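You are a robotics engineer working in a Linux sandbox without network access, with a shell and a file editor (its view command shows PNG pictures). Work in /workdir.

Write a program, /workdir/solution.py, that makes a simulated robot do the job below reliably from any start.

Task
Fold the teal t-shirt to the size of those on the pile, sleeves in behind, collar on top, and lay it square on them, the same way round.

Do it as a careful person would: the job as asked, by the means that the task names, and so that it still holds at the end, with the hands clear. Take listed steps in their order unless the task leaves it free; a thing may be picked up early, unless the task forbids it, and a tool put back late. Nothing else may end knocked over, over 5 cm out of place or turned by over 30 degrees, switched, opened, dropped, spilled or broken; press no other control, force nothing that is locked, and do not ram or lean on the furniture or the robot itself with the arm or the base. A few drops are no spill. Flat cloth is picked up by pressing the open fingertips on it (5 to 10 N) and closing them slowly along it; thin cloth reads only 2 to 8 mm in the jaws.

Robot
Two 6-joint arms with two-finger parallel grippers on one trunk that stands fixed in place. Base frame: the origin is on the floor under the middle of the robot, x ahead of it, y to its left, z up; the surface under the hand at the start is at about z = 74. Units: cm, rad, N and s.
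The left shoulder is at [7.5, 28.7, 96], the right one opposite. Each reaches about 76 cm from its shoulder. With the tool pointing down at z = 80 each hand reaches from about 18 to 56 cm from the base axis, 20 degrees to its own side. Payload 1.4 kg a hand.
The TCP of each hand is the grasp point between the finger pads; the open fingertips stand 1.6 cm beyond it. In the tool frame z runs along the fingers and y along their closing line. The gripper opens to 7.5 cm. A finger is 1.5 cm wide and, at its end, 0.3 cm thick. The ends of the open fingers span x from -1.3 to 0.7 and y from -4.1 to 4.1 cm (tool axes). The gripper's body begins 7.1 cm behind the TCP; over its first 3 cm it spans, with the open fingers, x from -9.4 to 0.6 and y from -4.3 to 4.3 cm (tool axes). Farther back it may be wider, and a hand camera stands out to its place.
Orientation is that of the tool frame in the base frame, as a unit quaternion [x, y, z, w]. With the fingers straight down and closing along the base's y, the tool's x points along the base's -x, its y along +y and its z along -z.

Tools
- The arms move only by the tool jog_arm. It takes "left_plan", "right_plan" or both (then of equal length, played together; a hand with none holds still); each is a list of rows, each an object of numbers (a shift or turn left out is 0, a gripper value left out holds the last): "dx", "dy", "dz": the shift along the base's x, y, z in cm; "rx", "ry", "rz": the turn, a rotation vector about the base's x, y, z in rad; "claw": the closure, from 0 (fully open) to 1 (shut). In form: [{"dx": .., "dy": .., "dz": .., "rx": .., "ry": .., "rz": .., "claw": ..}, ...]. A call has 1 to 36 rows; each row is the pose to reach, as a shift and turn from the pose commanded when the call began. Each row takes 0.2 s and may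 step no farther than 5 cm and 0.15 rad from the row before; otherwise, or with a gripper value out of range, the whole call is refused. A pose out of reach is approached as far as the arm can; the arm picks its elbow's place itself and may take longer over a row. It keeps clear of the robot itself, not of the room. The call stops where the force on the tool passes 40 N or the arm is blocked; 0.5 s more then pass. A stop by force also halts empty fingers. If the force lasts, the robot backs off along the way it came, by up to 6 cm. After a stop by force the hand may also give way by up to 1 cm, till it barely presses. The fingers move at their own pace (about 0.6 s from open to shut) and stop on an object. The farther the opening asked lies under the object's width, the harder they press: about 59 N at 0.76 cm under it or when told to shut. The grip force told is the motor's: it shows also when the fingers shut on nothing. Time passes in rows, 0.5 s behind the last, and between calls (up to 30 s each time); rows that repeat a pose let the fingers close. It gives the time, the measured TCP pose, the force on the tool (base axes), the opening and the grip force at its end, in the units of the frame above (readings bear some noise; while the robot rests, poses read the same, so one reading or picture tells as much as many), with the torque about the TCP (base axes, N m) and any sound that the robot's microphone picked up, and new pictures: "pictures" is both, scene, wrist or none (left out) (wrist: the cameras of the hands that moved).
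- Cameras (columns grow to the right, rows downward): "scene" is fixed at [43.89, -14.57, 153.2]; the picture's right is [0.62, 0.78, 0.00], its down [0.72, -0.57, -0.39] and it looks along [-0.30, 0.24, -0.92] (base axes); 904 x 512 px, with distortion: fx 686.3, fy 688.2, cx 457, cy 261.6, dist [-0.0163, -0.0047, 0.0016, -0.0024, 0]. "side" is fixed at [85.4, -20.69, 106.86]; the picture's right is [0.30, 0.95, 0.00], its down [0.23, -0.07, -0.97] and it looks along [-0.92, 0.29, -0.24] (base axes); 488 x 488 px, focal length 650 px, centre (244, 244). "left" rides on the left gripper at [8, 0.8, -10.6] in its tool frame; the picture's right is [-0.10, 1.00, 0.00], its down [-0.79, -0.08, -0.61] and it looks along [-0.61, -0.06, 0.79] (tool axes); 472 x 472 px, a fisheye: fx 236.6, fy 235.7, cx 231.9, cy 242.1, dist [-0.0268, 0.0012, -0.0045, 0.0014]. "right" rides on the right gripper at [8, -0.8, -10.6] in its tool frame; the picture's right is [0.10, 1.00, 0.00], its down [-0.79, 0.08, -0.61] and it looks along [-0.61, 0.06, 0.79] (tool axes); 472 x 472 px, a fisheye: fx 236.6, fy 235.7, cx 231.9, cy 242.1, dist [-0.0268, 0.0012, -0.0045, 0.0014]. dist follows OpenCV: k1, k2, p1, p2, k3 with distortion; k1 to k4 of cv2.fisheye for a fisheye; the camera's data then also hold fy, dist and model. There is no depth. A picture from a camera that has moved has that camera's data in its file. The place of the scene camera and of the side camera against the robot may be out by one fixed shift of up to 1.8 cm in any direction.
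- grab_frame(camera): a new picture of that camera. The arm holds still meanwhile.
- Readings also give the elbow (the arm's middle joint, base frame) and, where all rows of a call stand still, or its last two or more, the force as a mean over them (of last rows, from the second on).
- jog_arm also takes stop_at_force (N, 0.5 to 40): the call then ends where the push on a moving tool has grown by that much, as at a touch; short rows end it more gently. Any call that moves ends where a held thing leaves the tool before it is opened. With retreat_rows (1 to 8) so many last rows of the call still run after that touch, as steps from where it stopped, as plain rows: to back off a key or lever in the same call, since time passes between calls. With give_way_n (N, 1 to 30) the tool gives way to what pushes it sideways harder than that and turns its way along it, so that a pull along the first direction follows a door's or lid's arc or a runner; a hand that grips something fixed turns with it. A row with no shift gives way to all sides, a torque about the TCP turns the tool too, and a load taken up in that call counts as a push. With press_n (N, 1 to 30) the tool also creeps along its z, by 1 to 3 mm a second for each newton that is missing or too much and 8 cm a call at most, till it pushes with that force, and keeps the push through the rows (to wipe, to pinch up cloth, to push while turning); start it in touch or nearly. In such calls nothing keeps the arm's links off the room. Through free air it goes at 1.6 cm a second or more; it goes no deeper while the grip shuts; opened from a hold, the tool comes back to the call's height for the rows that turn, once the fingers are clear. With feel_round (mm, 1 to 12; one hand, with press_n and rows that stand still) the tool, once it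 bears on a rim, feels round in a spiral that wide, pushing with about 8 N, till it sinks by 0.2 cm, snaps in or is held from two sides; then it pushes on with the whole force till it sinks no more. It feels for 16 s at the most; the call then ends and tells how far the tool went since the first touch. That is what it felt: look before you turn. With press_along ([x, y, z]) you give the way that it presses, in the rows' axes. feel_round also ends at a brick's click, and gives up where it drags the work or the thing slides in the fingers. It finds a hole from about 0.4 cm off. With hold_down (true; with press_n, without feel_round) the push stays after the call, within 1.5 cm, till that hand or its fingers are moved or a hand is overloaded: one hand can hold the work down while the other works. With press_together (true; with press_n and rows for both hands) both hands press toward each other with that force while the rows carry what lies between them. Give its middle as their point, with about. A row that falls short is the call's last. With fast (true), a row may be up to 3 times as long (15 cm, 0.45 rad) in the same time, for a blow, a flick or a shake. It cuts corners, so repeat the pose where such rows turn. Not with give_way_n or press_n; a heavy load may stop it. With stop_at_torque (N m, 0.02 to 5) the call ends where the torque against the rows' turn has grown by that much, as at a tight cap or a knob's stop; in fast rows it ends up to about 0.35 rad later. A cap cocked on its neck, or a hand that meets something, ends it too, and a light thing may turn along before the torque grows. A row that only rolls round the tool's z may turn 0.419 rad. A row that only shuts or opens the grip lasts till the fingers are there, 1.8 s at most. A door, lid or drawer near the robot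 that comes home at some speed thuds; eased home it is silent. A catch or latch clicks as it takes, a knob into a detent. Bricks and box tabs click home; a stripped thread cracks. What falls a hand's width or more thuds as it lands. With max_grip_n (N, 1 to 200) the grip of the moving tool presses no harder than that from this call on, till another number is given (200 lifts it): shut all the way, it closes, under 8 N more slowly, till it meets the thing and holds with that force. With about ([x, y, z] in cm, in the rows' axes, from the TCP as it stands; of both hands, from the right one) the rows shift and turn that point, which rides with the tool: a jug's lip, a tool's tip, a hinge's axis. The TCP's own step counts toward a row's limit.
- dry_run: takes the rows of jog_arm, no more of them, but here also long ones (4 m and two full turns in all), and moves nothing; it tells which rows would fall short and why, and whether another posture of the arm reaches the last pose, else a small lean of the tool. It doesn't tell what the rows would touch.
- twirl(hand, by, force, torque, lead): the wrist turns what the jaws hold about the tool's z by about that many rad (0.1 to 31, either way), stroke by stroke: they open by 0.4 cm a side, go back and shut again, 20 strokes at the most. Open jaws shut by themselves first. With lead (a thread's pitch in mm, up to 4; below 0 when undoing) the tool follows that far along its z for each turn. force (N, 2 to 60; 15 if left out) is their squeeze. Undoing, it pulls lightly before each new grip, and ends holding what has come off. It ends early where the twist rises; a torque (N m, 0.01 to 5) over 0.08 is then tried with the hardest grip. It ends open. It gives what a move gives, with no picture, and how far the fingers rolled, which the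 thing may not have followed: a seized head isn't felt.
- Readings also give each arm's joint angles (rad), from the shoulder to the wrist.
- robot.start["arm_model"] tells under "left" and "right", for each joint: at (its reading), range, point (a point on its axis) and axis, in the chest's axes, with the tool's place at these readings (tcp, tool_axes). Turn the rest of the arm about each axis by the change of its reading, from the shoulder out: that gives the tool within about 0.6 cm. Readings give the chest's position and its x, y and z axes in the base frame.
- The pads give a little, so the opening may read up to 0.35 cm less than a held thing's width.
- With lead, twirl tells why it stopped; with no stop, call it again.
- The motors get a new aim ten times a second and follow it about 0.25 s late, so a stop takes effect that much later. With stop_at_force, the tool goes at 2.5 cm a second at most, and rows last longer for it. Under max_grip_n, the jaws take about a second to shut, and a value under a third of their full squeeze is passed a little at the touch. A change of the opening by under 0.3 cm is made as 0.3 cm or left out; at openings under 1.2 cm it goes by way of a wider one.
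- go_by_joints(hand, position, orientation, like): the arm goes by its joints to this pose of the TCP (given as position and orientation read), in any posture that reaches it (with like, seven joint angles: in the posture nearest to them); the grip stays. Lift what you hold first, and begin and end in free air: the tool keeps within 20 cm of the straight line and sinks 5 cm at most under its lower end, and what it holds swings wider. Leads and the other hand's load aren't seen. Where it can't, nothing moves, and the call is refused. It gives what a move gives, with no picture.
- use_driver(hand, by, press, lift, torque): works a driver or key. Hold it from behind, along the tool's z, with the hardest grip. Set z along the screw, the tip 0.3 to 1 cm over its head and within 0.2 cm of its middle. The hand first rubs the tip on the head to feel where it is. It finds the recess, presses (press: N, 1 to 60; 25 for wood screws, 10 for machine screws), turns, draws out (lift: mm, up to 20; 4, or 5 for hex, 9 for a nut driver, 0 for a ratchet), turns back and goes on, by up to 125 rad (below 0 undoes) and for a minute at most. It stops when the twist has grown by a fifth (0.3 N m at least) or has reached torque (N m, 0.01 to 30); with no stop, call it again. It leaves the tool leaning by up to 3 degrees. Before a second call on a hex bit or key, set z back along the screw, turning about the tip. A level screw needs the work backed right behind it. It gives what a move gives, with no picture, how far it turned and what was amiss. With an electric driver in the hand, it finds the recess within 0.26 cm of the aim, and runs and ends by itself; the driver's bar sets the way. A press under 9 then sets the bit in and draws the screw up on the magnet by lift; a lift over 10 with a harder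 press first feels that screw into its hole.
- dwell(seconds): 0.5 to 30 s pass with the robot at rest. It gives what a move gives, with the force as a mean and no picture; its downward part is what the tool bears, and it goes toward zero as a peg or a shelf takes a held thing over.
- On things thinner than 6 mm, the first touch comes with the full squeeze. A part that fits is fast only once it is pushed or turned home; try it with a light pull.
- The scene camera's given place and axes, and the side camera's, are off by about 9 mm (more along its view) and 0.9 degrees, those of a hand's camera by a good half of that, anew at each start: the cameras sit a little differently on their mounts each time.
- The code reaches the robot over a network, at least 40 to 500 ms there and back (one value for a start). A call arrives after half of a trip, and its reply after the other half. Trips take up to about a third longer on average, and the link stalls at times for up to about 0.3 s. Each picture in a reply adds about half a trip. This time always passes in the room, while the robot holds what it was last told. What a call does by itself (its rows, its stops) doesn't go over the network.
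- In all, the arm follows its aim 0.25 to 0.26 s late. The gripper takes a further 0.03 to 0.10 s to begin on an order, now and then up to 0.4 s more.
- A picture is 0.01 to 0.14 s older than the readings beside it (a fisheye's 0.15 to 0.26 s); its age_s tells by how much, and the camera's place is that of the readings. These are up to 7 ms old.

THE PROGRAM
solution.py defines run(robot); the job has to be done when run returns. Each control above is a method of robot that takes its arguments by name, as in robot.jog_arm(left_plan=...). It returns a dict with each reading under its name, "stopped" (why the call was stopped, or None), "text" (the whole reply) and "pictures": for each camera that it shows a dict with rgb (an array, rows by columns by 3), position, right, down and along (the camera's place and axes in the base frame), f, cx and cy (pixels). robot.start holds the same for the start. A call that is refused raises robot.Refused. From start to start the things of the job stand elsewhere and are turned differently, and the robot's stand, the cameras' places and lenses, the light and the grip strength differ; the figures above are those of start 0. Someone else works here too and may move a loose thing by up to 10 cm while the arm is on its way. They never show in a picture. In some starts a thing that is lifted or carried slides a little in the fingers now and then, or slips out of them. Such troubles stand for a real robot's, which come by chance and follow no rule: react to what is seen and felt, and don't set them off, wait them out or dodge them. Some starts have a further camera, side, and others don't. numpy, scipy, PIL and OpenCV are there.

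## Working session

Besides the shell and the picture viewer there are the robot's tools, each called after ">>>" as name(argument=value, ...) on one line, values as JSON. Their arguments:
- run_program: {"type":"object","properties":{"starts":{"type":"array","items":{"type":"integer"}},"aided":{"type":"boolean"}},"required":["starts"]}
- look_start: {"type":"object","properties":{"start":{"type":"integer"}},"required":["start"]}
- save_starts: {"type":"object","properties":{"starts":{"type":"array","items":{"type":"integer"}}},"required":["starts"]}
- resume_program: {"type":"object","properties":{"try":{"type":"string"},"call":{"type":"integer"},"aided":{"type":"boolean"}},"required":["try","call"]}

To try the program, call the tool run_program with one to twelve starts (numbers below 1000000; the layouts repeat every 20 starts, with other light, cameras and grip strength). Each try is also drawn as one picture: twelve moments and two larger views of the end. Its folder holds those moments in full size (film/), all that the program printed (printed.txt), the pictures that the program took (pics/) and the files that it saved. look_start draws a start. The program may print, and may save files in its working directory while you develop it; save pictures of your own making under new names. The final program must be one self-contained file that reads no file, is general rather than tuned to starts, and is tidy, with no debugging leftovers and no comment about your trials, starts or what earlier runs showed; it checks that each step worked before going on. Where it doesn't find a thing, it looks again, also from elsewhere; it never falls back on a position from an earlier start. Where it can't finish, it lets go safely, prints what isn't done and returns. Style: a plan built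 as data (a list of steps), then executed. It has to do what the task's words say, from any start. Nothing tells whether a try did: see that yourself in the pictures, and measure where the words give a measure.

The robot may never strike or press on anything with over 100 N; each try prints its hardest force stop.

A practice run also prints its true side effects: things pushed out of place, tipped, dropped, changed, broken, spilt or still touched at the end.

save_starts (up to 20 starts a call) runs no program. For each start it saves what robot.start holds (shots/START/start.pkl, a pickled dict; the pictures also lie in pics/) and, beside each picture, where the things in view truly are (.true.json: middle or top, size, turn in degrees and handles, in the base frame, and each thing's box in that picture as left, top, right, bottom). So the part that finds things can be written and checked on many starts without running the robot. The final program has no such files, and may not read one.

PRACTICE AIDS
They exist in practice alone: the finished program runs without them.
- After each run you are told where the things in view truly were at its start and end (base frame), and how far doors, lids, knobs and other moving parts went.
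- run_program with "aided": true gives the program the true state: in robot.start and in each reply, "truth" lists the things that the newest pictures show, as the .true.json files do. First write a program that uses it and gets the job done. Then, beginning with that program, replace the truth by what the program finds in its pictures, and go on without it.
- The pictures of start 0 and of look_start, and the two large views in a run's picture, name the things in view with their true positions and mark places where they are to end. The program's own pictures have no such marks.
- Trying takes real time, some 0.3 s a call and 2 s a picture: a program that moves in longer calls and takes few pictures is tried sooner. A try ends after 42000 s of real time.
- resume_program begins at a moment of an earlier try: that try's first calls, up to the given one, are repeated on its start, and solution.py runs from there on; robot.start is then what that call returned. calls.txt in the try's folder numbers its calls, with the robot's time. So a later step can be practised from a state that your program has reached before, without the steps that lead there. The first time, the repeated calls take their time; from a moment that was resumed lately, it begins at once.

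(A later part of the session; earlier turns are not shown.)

```bash
cd /workdir; sed -n 331,610p src/e_job.py; cat dev/variants.py dev/harness.py dev/build.sh
```

```text
        s, t = self.shirt_frame()[1].T
        note("laid", length=s.max(), width=t[s > 26].max(initial=0), sleeve=t[s < 24].max(), area=self.shirt.area)
        require(38 < s.max() < 48 and 22 < t[s > 26].max() < 32 and self.shirt.area > 950, "the shirt is not flat")

    def fold_far_side(self):
        """Fold in the far hem corner and the far sleeve, or the one of them that is still out."""
        frame, local = self.shirt_frame()
        hem = corner(local[local[:, 0] > local[:, 0].max() - 12], 1, 1) - [2.0, 0.6]
        cuff = corner(local[local[:, 0] < 24], -0.2, 1) + [1.0, -1.0]
        cuff[1] -= np.clip(frame.point(*cuff)[0] + 3.5 - self.room[1], 0, 6)
        collar = corner(local[(local[:, 1] > 11) & (local[:, 1] < 19)], -1, 0)[1]
        note("flat", frame=frame, hem=hem, cuff=cuff, collar=collar)
        paths = {}
        for name, (s, t), fold, yaw, last in (("left", hem, HEM_FOLD, -180, -180),
                                              ("right", cuff, SLEEVE_FOLD + 0.6 * (collar - 14.3), -18, 0)):
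            span = max(t - 1.5 - fold, 3.5)
            if t > self.size[1] + 1.5:
                grip = self.hands[name].upright(at(frame.point(s, t), TABLE + 0.2), frame.angle + yaw, 4.5)
                end = Goal(at(frame.point(s, t - 2 * span - 0.2), TABLE + 2.2),
                           pointing(frame.angle + last, 25, frame.angle - 90), 0.0)
                paths[name] = brushed([grip] + arch(grip, end, 0.8 * span), toward(frame.angle + 90))
        require(paths, "there is no corner to fold the far side by")
        self.handle(paths, TABLE + 0.5, [(8, 3)])

    def check_strip(self):
        self.look_at_shirt(TABLE + 0.8, FOLDED_VIEWS)
        s, t = self.shirt_frame()[1].T
        note("strip", length=s.max(), widths=[t[np.abs(s - place) < 2].max(initial=0) for place in (7, 15, 23, 31, 39)])
        require(38 < s.max() < 48, "the shirt is rucked up")
        require(t.max() < self.size[1] + 3, "the far side sticks out")

    def fold_in_half(self):
        """Take both shoulders, draw the shirt to the middle of the table and fold the chest over onto the hem."""
        frame, local = self.shirt_frame()
        s, t = local.T
        require(s.max() > 38, "the shirt does not lie at its full length")
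        spots = {name: corner(local[s < 8], -0.6, side) + [0.6, -0.8 * side] for name, side in SIDES.items()}
        first = np.mean([spot[0] for spot in spots.values()])
        hem = np.median(s[(s > s.max() - 4) & (t > 2) & (t < 16)])
        drag = np.clip(frame.point(hem, 9)[1] - 8, 8, 22)
        land = hem - drag - first
        width = np.percentile(t[s > hem - 5], 90)
        self.hem = Frame(frame.point(hem - drag, width / 2), frame.angle), width
        note("half", width=width, frame=frame, spots=spots, hem=hem, drag=drag, land=land)
        stages = [(first - 0.5, 5, 0, 0), (first - drag + 6, 15, 0, 0)]
        stages += [(land - short, z, over, last) for short, z, over, last in OVER]

        def plan(outward, *hands):
            paths = {}
            for name, (yaw, lean) in zip(HANDS, hands):
                arm, (s, t), yaw = self.hands[name], spots[name], yaw + frame.angle - 90
                path = [arm.upright(at(frame.point(s, t), TABLE + 0.3), yaw, 3.6, lean)]
                for along, z, over, last in stages:
                    beyond, away = LAND[name]
                    place = frame.point(along + (1 - 2 * over) * (s - first) + over * (beyond + LONGER),
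                                        t + (1 - last) * (outward + 0.5) + last * (away - 0.5))
                    path.append(crossed(arm, at(place, TABLE + z), yaw, more=last * LAND_LEAN[name]))
                paths[name] = brushed(path, toward(frame.angle), 3.0)
            return paths

        choices = [(outward, *hands) for outward in (0, 2, 4) for hands in (((-70, 20), (72, 24)), ((-85, 28), (80, 20)))]
        self.handle(self.first_possible(plan, choices), TABLE + 0.8, [(2, 3), (3, 3), (2, 3)], self.follow_hem)

    def follow_hem(self):
        """Look how far the hem has drifted sideways while it was drawn along. Gives the shoulders' shift for that."""
        hem, width = self.hem
        shirt = find_shirt(*self.hands.view("left").from_above(TABLE + 0.5), self.room[1])
        s, t = hem.local(shirt.edge if shirt else np.zeros((0, 2))).T
        drifts = t[(s > -6.5) & (s < -2.5) & (np.abs(t + width / 2) < 3.5)] + width / 2
        drift = np.median(drifts) if len(drifts) > 7 else 0.0
        self.hem = Frame(hem.point(0, drift), hem.angle), width
        note("drift", drift=drift, count=len(drifts), end=s.max(initial=-99), hem=self.hem[0])
        return at(FOLLOW * (drift - DRIFT) * hem.axes()[1], 0)

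    def check_halved(self):
        self.look_at_shirt(TABLE + 1.5, FOLDED_VIEWS)
        _, length, width = self.shirt.box(90)
        note("halved", length=length, width=width)
        require(17 < length < 28 and width < 26 and len(self.shirt.print) > 40, "the chest does not lie on the hem")

    def smooth_collar(self):
        """Where the collar has stayed folded back, stroke it forward."""
        frame, short = self.collar_end()
        if len(short) > 1:
            t = np.clip(short.mean(), -3.5, 3.5)
            path = [self.hands["right"].upright(at(frame.point(s, t), TABLE + z), frame.angle - 10, 7.0, 35)
                    for s, z in ((0, 11), (0.5, 4.5), (2, 3), (9, 3), (15, 2.7), (18, 3), (18.5, 12))]
            for leg in (path[:3], path[3:4], path[4:]):
                self.hands.move({"right": leg}, step=2.5)
            self.check_halved()

    def check_collar(self):
        require(len(self.collar_end()[1]) <= 1, "the collar is folded back")

    def unhandiness(self, pile):
        """By how many cm a pile with this frame lies too far, too near or too close to the shirt to lay it there."""
        length, width = self.size
        nearest = min(pile.point(s * length / 2, t * width / 2)[0] for s in (-1, 1) for t in (-1, 1))
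        front, back = (np.linalg.norm(pile.point(s, 2 - width / 2) - self.hands["left"].points[0, :2])
                       for s in (length / 2 - 2, -length / 2))
        gap = (-pile.local(self.shirt.points[::4])[:, 1]).min() - width / 2
        return np.maximum([front - 64, back - 59, max(26, self.room[0] + 1) - nearest, 2 - gap], 0) @ [1, 0.5, 0.7, 2]

    def bring_pile_near(self):
        """The left hand cannot reach across to most places of the pile: slide the pile toward it."""
        self.slide_pile(self.unhandiness)

    def check_pile_near(self):
        require(self.unhandiness(self.pile) < 6, "the pile is out of the left hand's reach")

    def carry_over(self):
        """Pinch all layers below both shoulders, lift the folded shirt and draw it onto the pile."""
        box, length, _ = self.shirt.box(90)
        local, whole, spots, openings = box.local(self.shirt.points), max(length, 21), {}, {}
        hem, hem_width = self.hem
        for name, side in SIDES.items():
            s = 25.25 - 0.35 * whole - length / 2 - HOLD[name][0] - DEEPER
            edge = np.median(local[(np.abs(local[:, 0] - s + 1) < 1.5) & (side * local[:, 1] > 5), 1])
            beyond = side * hem.local(box.point(s, edge))[1] - hem_width / 2
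            inside = np.clip(HOLD[name][1] + SIDE + beyond, 2.2, 4.4)
            spots[name], openings[name] = np.array([s, edge - side * inside]), min(2 * inside + EXTRA, OPEN)
        s = np.mean([spot[0] for spot in spots.values()])
        hang = s + length / 2
        start = Frame(box.point(s, 0), box.angle)
        angle = self.pile.angle
        place = Frame(self.pile.point(hang - whole / 2 + AHEAD, ASIDE + 0.03 * (angle - 14)), angle + TWIST * (angle - 14) - 6.3)
        note("carry", place=place, hang=hang, openings=openings, box=box, length=length, width=_, spots=spots, pile=self.pile)

        def stages(back):
            """The hands' middle, their height, the share of the turn to the pile's way, how far the shirt hangs."""
            lifted, hung, down = start.point(-0.6 * hang, 0), place.point(-back - hang, 0), place.point(-LAST_DRAG, 0)
            return [(start.point(-0.5, 0), TABLE + 6, 0, 0), (start.point(-0.3 * hang, 0), TABLE + 0.75 * hang, 0, 0.3),
                    (lifted, TABLE + hang + 3, 0.1, 0.6),
                    *((lifted + part * (hung - lifted), PILE_TOP + hang + 3.2, turn, 1)
                      for part, turn in ((0.3, 0.45), (0.65, 0.85), (1, 1))),
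                    *((down + part * (hung - down), PILE_TOP + (high + ARC * more) * hang, 1, hangs)
                      for part, high, more, hangs in LANDING), (place.origin, PILE_TOP + RELEASE, 1, 0)]

        def plan(inward, sooner, heading, pitch, *hands):
            back = min(BACK, place.origin[0] - hang - NEAREST_HUNG) - sooner
            paths, pitch = {}, min(pitch + PITCH, np.interp(place.origin[0], *CAMERA_CLEAR))
            for (name, side), (yaw, lean) in zip(SIDES.items(), hands):
                arm, (ahead, t) = self.hands[name], spots[name] - [s, -inward * (name == "left")]
                path = [arm.upright(at(start.point(ahead, t), TABLE + 0.6), start.angle + yaw, openings[name], lean)]
                roll = turn_matrix(np.radians(ROLL[name]) * side * at(start.axes()[0], 0))
                path[0] = path[0]._replace(tool=roll @ path[0].tool)
                for middle, z, turn, hangs in stages(back):
                    frame = Frame(middle, start.angle + turn * (place.angle - start.angle))
                    tip = at(frame.point(ahead * (1 - hangs), t - side * GATHERED), z + ahead * hangs)
                    if turn < 1:
                        goal = crossed(arm, tip, frame.angle + yaw, turn ** 2)
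                    elif name == "left":
                        goal = arm.leaning(tip, frame.angle + yaw, 38, 70, heading + (-65 - heading) * hangs)
                    else:
                        goal = arm.leaning(tip, frame.angle + yaw, pitch * (1 - 0.75 * hangs), 70, frame.angle)
                    path.append(goal._replace(force=at(side * TENSION * frame.axes()[1], 0)))
                paths[name] = path + [goal.moved(at(np.array([on, side * out]) @ place.axes(), z + RISE * out), opening=SLIP_OPEN)
                                      for on, out, z in SLIP_OUT]
            return paths

        self.handle(self.first_possible(plan, CARRY_WAYS), TABLE + 1.5, [(3, 3)] * 4)

    def look_on_pile(self):
        """Look at the shirt on the pile, which it hides, and keep in mind how the pile lies under it."""
        self.look_at_shirt(PILE_TOP + 0.9, [above(self.pile)] + PILE_VIEWS)
        box = self.shirt.box(self.pile.angle)[0]
        if np.linalg.norm(box.origin - self.pile.origin) < 15:
            self.beneath = Frame(box.local(self.pile.origin), self.pile.angle - box.angle)
        note("placed", beneath=self.beneath, overhang=self.overhang(), ways=[way for _, _, way in self.shoulders()])

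    def overhang(self):
        """By how much the shirt reaches beyond the pile's back and left edges, and its front and right ones."""
        low, high = np.percentile(self.pile.local(self.shirt.points), [4, 96], axis=0)
        return np.array([-low, high]) - self.size / 2

    def check_on_pile(self):
        self.look_on_pile()
        if not self.beneath:
            self.check_halved()
            self.look_at_pile()
            raise Trouble("the shirt still lies on the table")

    def shoulders(self):
        """For each side, the corner of the shoulder in the pile's frame, and its way out to the pile's corner."""
        local = self.pile.local(self.shirt.points)
        corners = {side: corner(local, 1, 0.7 * side) for side in SIDES.values()}
        return [(side, point, np.clip(self.size / 2 - SHOULDER - point * [1, side], 0, 3.5) * [1, side])
                for side, point in corners.items()]

    def square_shoulders(self):
        """Draw a shoulder that falls short of the pile's corner out to it."""
        for _ in SIDES:
            side, point, way = max(self.shoulders(), key=lambda shoulder: np.linalg.norm(shoulder[2]))
            if np.linalg.norm(way) > SQUARE_OVER:
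                note("shoulder", side=side, point=point, way=way)
                shift = at(0.8 * way @ self.pile.axes(), 0)
                tip = at(self.pile.point(*point - [1.6, 1.6 * side]), PILE_TOP + 0.4)
                grip = self.hands["right"].upright(tip, self.pile.angle, 4.0)
                self.hands.move({"right": [grip.moved(6 * UP)]}, step=4.5)
                self.pinch({"right": grip})
                self.hands.move({"right": [grip.moved(way, opening=0.0)
                                           for way in (2 * UP, shift + 2 * UP, shift + 0.6 * UP)]}, step=1)
                self.let_go({"right": [grip.moved(shift + 7 * UP)]})
                self.look_on_pile()

    def check_squared(self):
        overhang = self.overhang()
        require(np.abs(overhang).max() < TOLERANCE, "the shirt's edges are off the pile's", PastMending)
        require(np.abs(overhang.sum(0)).max() < TOLERANCE, "the shirt has not the pile's size", PastMending)

    def displacement(self, pile):
        """By how many cm a pile with this frame is out of its place, 10 degrees counting as 1."""
        return np.linalg.norm(pile.origin - self.home.origin) + abs(pile.angle - self.home.angle) / 10

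    def put_pile_back(self):
        if self.home:
            self.slide_pile(self.displacement)

    def check_pile_back(self):
        self.home and note("back", off=self.pile.local(self.home.origin), turn=self.home.angle - self.pile.angle)
        require(not self.home or np.linalg.norm(self.pile.origin - self.home.origin) < 4.5
                and abs(self.pile.angle - self.home.angle) < 25, "the pile is not back in its place")


# ------------------------------------------------------------------ the plan

class Step(NamedTuple):
    what: str
    do: Callable
    check: Callable
    anyway: bool = False    # done also after an earlier step has failed


PLAN = [
    Step("find the shirt and the pile", Job.find_things, Job.check_found),
    Step("lay the shirt out, its near side folded in", Job.lay_out, Job.check_laid_out),
    Step("fold the far side in", Job.fold_far_side, Job.check_strip),
    Step("fold the shirt in half", Job.fold_in_half, Job.check_halved),
    Step("smooth the collar", Job.smooth_collar, Job.check_collar),
    Step("slide the pile into reach of both hands", Job.bring_pile_near, Job.check_pile_near),
    Step("lay the shirt square on the pile", Job.carry_over, Job.check_on_pile),
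    Step("square the shoulders", Job.square_shoulders, Job.check_squared),
    Step("slide the pile back to its place", Job.put_pile_back, Job.check_pile_back, anyway=True),
]


def fault_in(action, job):
    """Do it. If it goes wrong, free the hands and give the reason."""
    try:
        action(job)
    except (Trouble, ValueError, IndexError, cv2.error) as trouble:
        note("trouble", text=traceback.format_exc()[-700:])
        job.clear_hands()
        return trouble if isinstance(trouble, Trouble) else Trouble("the shirt's outline cannot be made out")
    return None


def attempt(step, job):
    """Do the step till its check passes, three times at most. Gives what is then still amiss, or None."""
    for _ in range(3):
        mishap = fault_in(step.do, job)
        if mishap:
            print(f"While trying to {step.what}: {mishap}.")
        fault = fault_in(step.check, job)
        if not fault or isinstance(fault, PastMending):
            break
    return fault


def run(robot):
    job, undone = Job(robot), []
    for step in PLAN:
        fault = attempt(step, job) if step.anyway or not undone else "an earlier step failed"
        if fault:
            undone.append(f"Not done: {step.what} ({fault}).")
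    print("\n".join(undone) or "The shirt lies folded on the pile.")
V = dict(film=('carry_over',), SQUARE_OVER=9)
RANGES = dict(PITCH=(-28, -8), RISE=(0, 0.45), TENSION=(0, 2.5), SIDE=(-0.8, 0.1), EXTRA=(0, 1.4), GATHERED=(0.3, 1.1))
def variant(number):
    """Latin hypercube over the twelve consecutive blocks of a batch."""
    k = number // 20; rng = np.random.default_rng(k // 12)
    best = min((np.array([rng.permutation(12) for _ in RANGES]) for _ in range(400)), key=lambda P: np.abs(np.corrcoef(P) - np.eye(len(P))).max())
    return {name: round(float(lo + (hi - lo) * (best[i, k % 12] + 0.5) / 12), 2) for i, (name, (lo, hi)) in enumerate(RANGES.items())}

# ---- development harness
import os, pickle, time, traceback, sys
LOG = []
def _short(v):
    if isinstance(v, np.ndarray): return np.round(v, 2).tolist()
    if isinstance(v, (float, np.floating)): return round(float(v), 2)
    if isinstance(v, Goal): return _short(v.tip)
    if isinstance(v, dict): return {k: _short(x) for k, x in v.items()}
    if isinstance(v, (tuple, list)): return [_short(x) for x in v]
    return v
def _plain(v):
    if isinstance(v, dict): return {k: _plain(x) for k, x in v.items()}
    if isinstance(v, (tuple, list)): return [_plain(x) for x in v]
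    return v
def _stack():
    f, names = sys._getframe(), []
    while f:
        if f.f_code.co_filename == _stack.__code__.co_filename and f.f_code.co_name[0] not in '_<' and f.f_code.co_name not in ('run', 'note', 'call', 'attempt', 'fault_in'): names.append(f.f_code.co_name)
        f = f.f_back
    return '/'.join(names[::-1])
def note(tag, **data):
    LOG.append(dict(kind='note', tag=tag, where=_stack(), **_plain(data)))
    open('log.txt', 'a').write(f"  # {tag} {_short(data)}\n")
class Recorder:
    def __init__(s, robot): s.r, s.start, s.Refused, s.t0, s.n, s.truth = robot, robot.start, robot.Refused, time.time(), 0, None
    def __getattr__(s, name):
        def call(**kw):
            where = _stack()
            if name == 'jog_arm' and any(w in where for w in V.get('film', ())) and 'survey' not in where and 'pinch' not in where and 'aim_at' not in where: kw = dict(kw, pictures='both')
            rep = getattr(s.r, name)(**kw); s.n += 1; s.truth = rep.get('truth', s.truth)
            LOG.append(dict(kind=name, n=s.n, where=where, args=kw, reply=rep))
            o = f"{s.n} {name} {where} t={rep.get('time_s')} real={time.time()-s.t0:.0f} stop={rep.get('stopped')}"
            if name == 'jog_arm':
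                for h in HANDS:
                    if h + '_plan' in kw: o += f" | {h[0]} n={len(kw[h+'_plan'])} p={rep[h+'_position']} F={rep[h+'_wrist_force']} w={rep[h+'_grip_width']} g={rep[h+'_grasp_force']}"
            open('log.txt', 'a').write(o + '\n')
            return rep
        return call
_move, _view, _run = Hands.move, Arm.view, run
def _move2(self, paths, *a, **k):
    _move(self, paths, *a, **k)
    note('miss', **{h: self[h].truly(self[h].joints)[0] - self[h].goal.tip for h in paths})
def _view2(self, picture, strict=False):
    v = _view(self, picture, strict)
    if v is None: return v
    LOG.append(dict(kind='view', where=_stack(), name=self.name, errors=self.errors.copy(), data={k: x for k, x in v.__dict__.items() if k not in ('edges', 'lengths')}))
    return v
Hands.move, Arm.view = _move2, _view2
def run(robot):
    number = int(os.getcwd().split('start')[-1].split('_')[0])
    V.update(variant(number))
    globals().update({k: v for k, v in V.items() if k.isupper()})
    note('variant', **V)
    try:
        _run(Recorder(robot))
    except Exception:
        print(traceback.format_exc().splitlines()[-1][-150:]); open('log.txt', 'a').write(traceback.format_exc())
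    finally:
        pickle.dump(LOG, open('log.pkl', 'wb'))
cd /workdir; cat src/[a-e]_*.py dev/variants.py dev/harness.py > solution.py; python -c "import solution"
```

```bash
cd /workdir; cat dev/final.py; cat dev/ql.py; cat dev/sq.py; cat dev/load.py; python dev/final.py view/g.jpg 036 4; python dev/ql.py 036 | head -40
```

```text
exec(open('dev/load.py').read())
# final.py out run cols where: first packet view of that step for each start, over the pile
out,run,cols=sys.argv[1],sys.argv[2],int(sys.argv[3]); ims=[]; which=int(sys.argv[4]) if len(sys.argv)>4 else 0
for d in sorted(glob.glob(f'runs/{run}_*'),key=lambda d:int(d.split('start')[-1])):
    if not os.path.exists(d+'/log.pkl'): continue
    L=load(d); I=[i for i,e in enumerate(L) if e['kind']=='view' and 'check_on_pile' in e['where']]
    if not I: continue
    i=I[which]; e=L[i]; trs=[x['reply'].get('truth') for x in L[:i] if 'reply' in x]; t=thing(trs[-1]); y=next(thing(tr,'yellow t') for tr in trs[::-1] if thing(tr,'yellow t'))
    c=np.round(y['centre'][:2]); B=[c[0]-19,c[0]+19,c[1]-17,c[1]+17,9]
    im=ortho(mkview(e),79.2,B); F=Frame(np.array(y['centre'][:2]),y['yaw']+90)
    line(im,B,[F.point(a*11.45,b*9.45) for a,b in((1,1),(1,-1),(-1,-1),(-1,1))])
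    txt=''
    if t:
        for p in t['own_corners']+[t['neck']]: dot(im,B,p,r=2)
        line(im,B,t['corners'],(0,0,255)); txt=f" top {t['top_z']}"
    cv2.putText(im,d.split('start')[-1]+txt,(30,18),0,0.6,(255,0,0),2); ims.append(im)
sheet(ims,cols,out)
exec(open('dev/load.py').read())
# ql.py RUNS: quality measures on the pile and on the table
def shade(e,z,ang):
    col,seen=mkview(e).from_above(z); o=find_shirt(col,seen,99)
    if o is None: return [np.nan]*5
    m=teal(col,seen)&o.mask; box,l,w=o.box(ang); loc=box.local(MAP_XY)
    inner=(cv2.erode(np.uint8(m),np.ones((9,9)))>0)&(loc[...,0]<l/2-6.5)&(loc[...,0]>-l/2+2.5)
    g=np.log(col[...,1].astype(np.float32)+col[...,2]+5); W=inner.astype(np.float32)
    bl=lambda s: cv2.GaussianBlur(g*W,(0,0),s)/(cv2.GaussianBlur(W,(0,0),s)+1e-6)
    r=(bl(1.6)-bl(9))[inner]; s,t=box.local(o.points).T
    ws=[np.ptp(t[np.abs(s-p)<0.5]) for p in np.arange(-l/2+3,l/2-3.5,1)]
    return [100*r.std(),o.area/(l*w),l,w,max(ws)-min(ws)]
def row(d):
    L=load(d); I=[i for i,e in enumerate(L) if e['kind']=='view' and 'check_on_pile' in e['where']]; K=[i for i,e in enumerate(L) if e.get('tag')=='carry']
    if not I or not K: return None
    J=[i for i,e in enumerate(L[:K[0]]) if e['kind']=='view' and ('check_halved' in e['where'])]
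    trs=[x['reply'].get('truth') for x in L[:I[0]] if 'reply' in x]; t=next(thing(tr) for tr in trs[::-1] if thing(tr)); y=next(thing(tr,'yellow t') for tr in trs[::-1] if thing(tr,'yellow t'))
    F=Frame(np.array(y['centre'][:2]),y['yaw']+90); c=F.local(np.array(t['corners'])[:,:2]); S=((1,-1),(1,1),(-1,1),(-1,-1))
    e=np.array([corner(c,a,b) for a,b in S])-np.array(S)*[11.45,9.45]; nk=F.local(np.array(t['neck'][:2]))-[11.45,0]
    v=next(x for x in L if x.get('tag')=='variant'); C=L[K[0]]
    q=dict(zip(('rough','fill','l','w','waist'),shade(L[I[0]],80.2,F.angle))); q['rough0']=shade(L[J[-1]],76,90)[0]
    q.update(h=t['top_z']-78.2,worst=np.abs(e).max(),nks=nk[0],nkt=nk[1],ms=e[:,0].mean(),mt=e[:,1].mean(),shear=np.degrees((e[2:,1].mean()-e[:2,1].mean())/20.5),turn=np.degrees((e[1:3,0].mean()-e[[0,3],0].mean())/19),len=22.9+e[:2,0].mean()-e[2:,0].mean(),wf=18.9+e[1,1]-e[0,1],LR=(e[0,0]-e[3,0])-(e[1,0]-e[2,0]))
    x={k:v[k] for k in v if k.isupper() and k!='SQUARE_OVER'}; x.update(ang=F.angle,px=F.origin[0],len0=C['length'])
    return int(d.split('start')[-1]),q,x
if __name__=='__main__':
    R=[r for run in sys.argv[1:] for d in sorted(glob.glob(f'runs/{run}_*'),key=lambda d:int(d.split('start')[-1])) if os.path.exists(d+'/log.pkl') and (r:=row(d))]
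    print('     ',' '.join('%5s'%k[:5] for k in R[0][1]),'|',' '.join('%5s'%k[:5] for k in R[-1][2]))
    for n,q,x in R[-12:]: print(n,'',' '.join('%5.1f'%v if k!='fill' else '%5.2f'%v for k,v in q.items()),'|',' '.join('%5.1f'%v for v in x.values()))
    Q=np.array([list(q.values()) for _,q,_ in R]); print('mean ',' '.join('%5.1f'%v for v in np.nanmean(Q,0))); print('sd   ',' '.join('%5.1f'%v for v in np.nanstd(Q,0)))
    for k in R[-1][2]:
        ok=[i for i,r in enumerate(R) if k in r[2]]; X=np.array([R[i][2][k] for i in ok])
        if X.std()>0: print('%-5s'%k[:5],' '.join('%5.1f'%c if abs(c:=np.corrcoef(X,Q[ok,j])[0,1])>0.35 else '     ' for j in range(Q.shape[1])))
exec(open('dev/load.py').read())
# sq.py RUN: on the pile before and after squaring (pairs), with true corner errors
run=sys.argv[1]; ims=[]; only=sys.argv[2:]
def errs(L,i):
    trs=[x['reply'].get('truth') for x in L[:i] if 'reply' in x]; t=next(thing(tr) for tr in trs[::-1] if thing(tr)); y=next(thing(tr,'yellow t') for tr in trs[::-1] if thing(tr,'yellow t'))
    F=Frame(np.array(y['centre'][:2]),y['yaw']+90); c=F.local(np.array(t['corners'])[:,:2]); S=((1,-1),(1,1),(-1,1),(-1,-1))
    e=np.array([corner(c,a,b) for a,b in S])-np.array(S)*[11.45,9.45]
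    return t,F,' '.join('%4.1f,%4.1f'%tuple(p) for p in e)+' nk %4.1f,%4.1f h%.1f'%(*(F.local(np.array(t['neck'][:2]))-[11.45,0]),t['top_z']-78.2)
for d in sorted(glob.glob(f'runs/{run}_*'),key=lambda d:int(d.split('start')[-1])):
    if not os.path.exists(d+'/log.pkl'): continue
    L=load(d); n=int(d.split('start')[-1]); out=f'{n} v{(n//20)%2}'
    for w in ('check_on_pile','square_shoulders'):
        I=[i for i,e in enumerate(L) if e['kind']=='view' and w in e['where']]
        if not I: im=np.zeros((256,240,3),np.uint8); ims.append(im); continue
        i=I[0] if w=='check_on_pile' else I[-1]; t,F,txt=errs(L,i); out+=' | '+txt
        c=np.round(F.origin); B=[c[0]-16,c[0]+16,c[1]-15,c[1]+15,8]; im=ortho(mkview(L[i]),79.0,B)
        line(im,B,[F.point(a*11.45,b*9.45) for a,b in((1,1),(1,-1),(-1,-1),(-1,1))]); line(im,B,t['corners'],(0,0,255))
        cv2.putText(im,str(n),(30,18),0,0.6,(255,0,0),2); ims.append(im)
    print(out,[np.round(e['way'],1).tolist() for e in L if e.get('tag')=='shoulder'])
sheet(ims,6,'view/f.jpg')
import sys,pickle,glob,time,os,json
sys.path.insert(0,'dev')
exec(''.join(open(f).read() for f in sorted(glob.glob('src/[a-e]_*.py'))))
np.set_printoptions(precision=1,suppress=True,linewidth=200)
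def ortho(v,z,B):
    import geo
    cam=dict(rgb=v.rgb,position=v.place,right=v.axes[0],down=v.axes[1],along=v.axes[2],f=v.focal[0],fy=v.focal[1],cx=v.centre[0],cy=v.centre[1],dist=v.dist,model='fisheye')
    im=geo.ortho(cam,*B,z=z); im=np.clip((im/255.)**0.8*255*1.1,0,255).astype(np.uint8)
    return geo.grid(im,*B,step=10)
def dot(im,B,p,c=(0,255,255),r=3): cv2.circle(im,(int((B[3]-p[1])*B[4]),int((B[1]-p[0])*B[4])),r,c,-1)
def line(im,B,P,c=(255,0,0),closed=True): cv2.polylines(im,[np.int32([[(B[3]-p[1])*B[4],(B[1]-p[0])*B[4]] for p in P])],closed,c,1)
def sheet(ims,cols,out):
    ims=list(ims)
    while len(ims)%cols: ims.append(np.zeros_like(ims[0]))
    cv2.imwrite(out,np.vstack([np.hstack(ims[i:i+cols]) for i in range(0,len(ims),cols)]),[1,87])
def thing(truth,name='teal'):
    return next((t for t in truth or [] if name in t['name']),None)
import solution as _S
def load(d):
    return pickle.load(open(d+'/log.pkl','rb'))
def mkview(e):
    v=View.__new__(View); v.__dict__.update(e['data']); return v
      rough  fill     l     w waist rough     h worst   nks   nkt    ms    mt shear  turn   len    wf    LR | PITCH  RISE TENSI  SIDE EXTRA GATHE   ang    px  len0
6243    7.5  0.93  21.2  19.4   2.2   3.9   4.6   3.1  -1.2   0.1  -0.5   0.6   4.3   2.0  19.8  19.5  -3.1 |  -8.8   0.3   0.3   0.1   1.3   0.7  30.0  50.2  22.9
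6267    3.9  0.95  21.4  19.8   0.7   4.4   4.9   1.9  -1.1   0.9  -0.5  -0.1   0.8   1.7  20.2  20.4   1.1 | -15.5   0.0   1.4  -0.3   0.5   0.9   2.0  31.5  23.2
6291    4.4  0.94  21.3  19.1   1.9   4.3   4.0   2.8  -1.3  -0.3  -0.7  -0.1   4.4   0.7  20.1  19.9  -2.4 | -18.8   0.4   2.2  -0.2   0.8   0.8  24.0  45.4  23.4
6313    1.9  0.95  22.0  19.3   1.4   2.9   3.7   2.5  -0.7   1.9  -0.9   0.8   3.1   4.9  21.8  17.9  -1.0 | -13.8   0.2   2.0  -0.4   1.2   0.5  21.0  43.7  24.3
6334    8.0  0.91  21.5  19.6   3.8   3.5   4.4   2.9  -1.2  -0.1  -0.4   0.7   6.2   2.9  19.7  19.8  -1.8 | -12.2   0.2   0.7  -0.5   1.0   0.9  21.0  40.6  24.0
6356   10.7  0.87  21.4  18.3   3.4   5.0   5.0   5.2  -1.4   0.1   0.7  -0.4   1.3 -10.3  18.6  19.0  -2.7 | -27.2   0.1   1.6  -0.0   1.1   0.7   6.0  36.7  24.1
6378    5.9  0.92  21.3  19.6   2.2   3.9   5.0   1.7  -1.8  -0.1  -0.1  -0.6   4.6  -0.7  20.5  18.3  -1.4 | -25.5   0.1   1.1  -0.1   0.1   0.6  15.0  41.1  24.5
6399   12.0  0.85  25.2  21.0   7.6   3.2   5.5   5.1  -0.8   0.2  -3.4   0.3   2.6  -0.5  24.5  20.5  -3.3 | -17.2   0.2   0.1  -0.5   0.4   1.1  19.0  41.5  23.7
6401    3.8  0.95  21.0  19.4   2.0   2.5   4.8   3.1  -2.5  -0.9  -1.4  -0.0   3.2   1.9  20.6  19.9  -1.0 | -23.8   0.4   0.5  -0.8   0.9   0.5   6.0  36.0  23.9
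6422    5.3  0.94  20.6  19.7   1.4   4.4   4.6   3.0  -1.4  -0.5  -0.6  -0.3  -2.1  -5.8  19.3  20.0  -1.2 | -10.5   0.3   1.8  -0.2   0.2   0.4  11.0  40.8  22.9
6448   13.6  0.85  25.7  19.9   7.8   3.7   4.8   5.7  -1.1   2.1  -3.2  -0.0  -2.8  -2.0  25.9  19.3  -2.8 | -20.5   0.1   0.9  -0.6   0.3   0.3  11.0  39.5  23.0
6472    2.8  0.96  21.2  20.2   1.0   3.8   4.4   1.3  -0.8   0.5  -0.2   0.1   1.2  -1.9  21.0  19.7  -0.7 | -22.2   0.4   2.4  -0.7   0.6   1.0   9.0  39.4  23.5
mean    6.6   0.9  22.0  19.6   2.9   3.8   4.6   3.2  -1.3   0.3  -0.9   0.1   2.2  -0.6  21.0  19.5  -1.7
sd      3.6   0.0   1.6   0.6   2.3   0.7   0.5   1.4   0.5   0.9   1.1   0.4   2.6   4.0   2.1   0.8   1.2
PITCH                                                   0.4               0.6         0.4                  
RISE   -0.5   0.5  -0.4        -0.4  -0.4  -0.4  -0.4        -0.4                                          
TENSI  -0.6   0.5  -0.4        -0.6   0.4  -0.6  -0.4               0.5                                 0.4
SIDE               -0.4  -0.5         0.7                           0.6                    -0.6            
EXTRA                    -0.5              -0.5                           0.6   0.5        -0.4            
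GATHE                     0.4                                                   0.4               0.5      
ang                                        -0.4                           0.6   0.6   0.5              -0.6
px                                         -0.4                           0.4   0.4                    -0.6
len0                                                                            0.5              -0.6      
```

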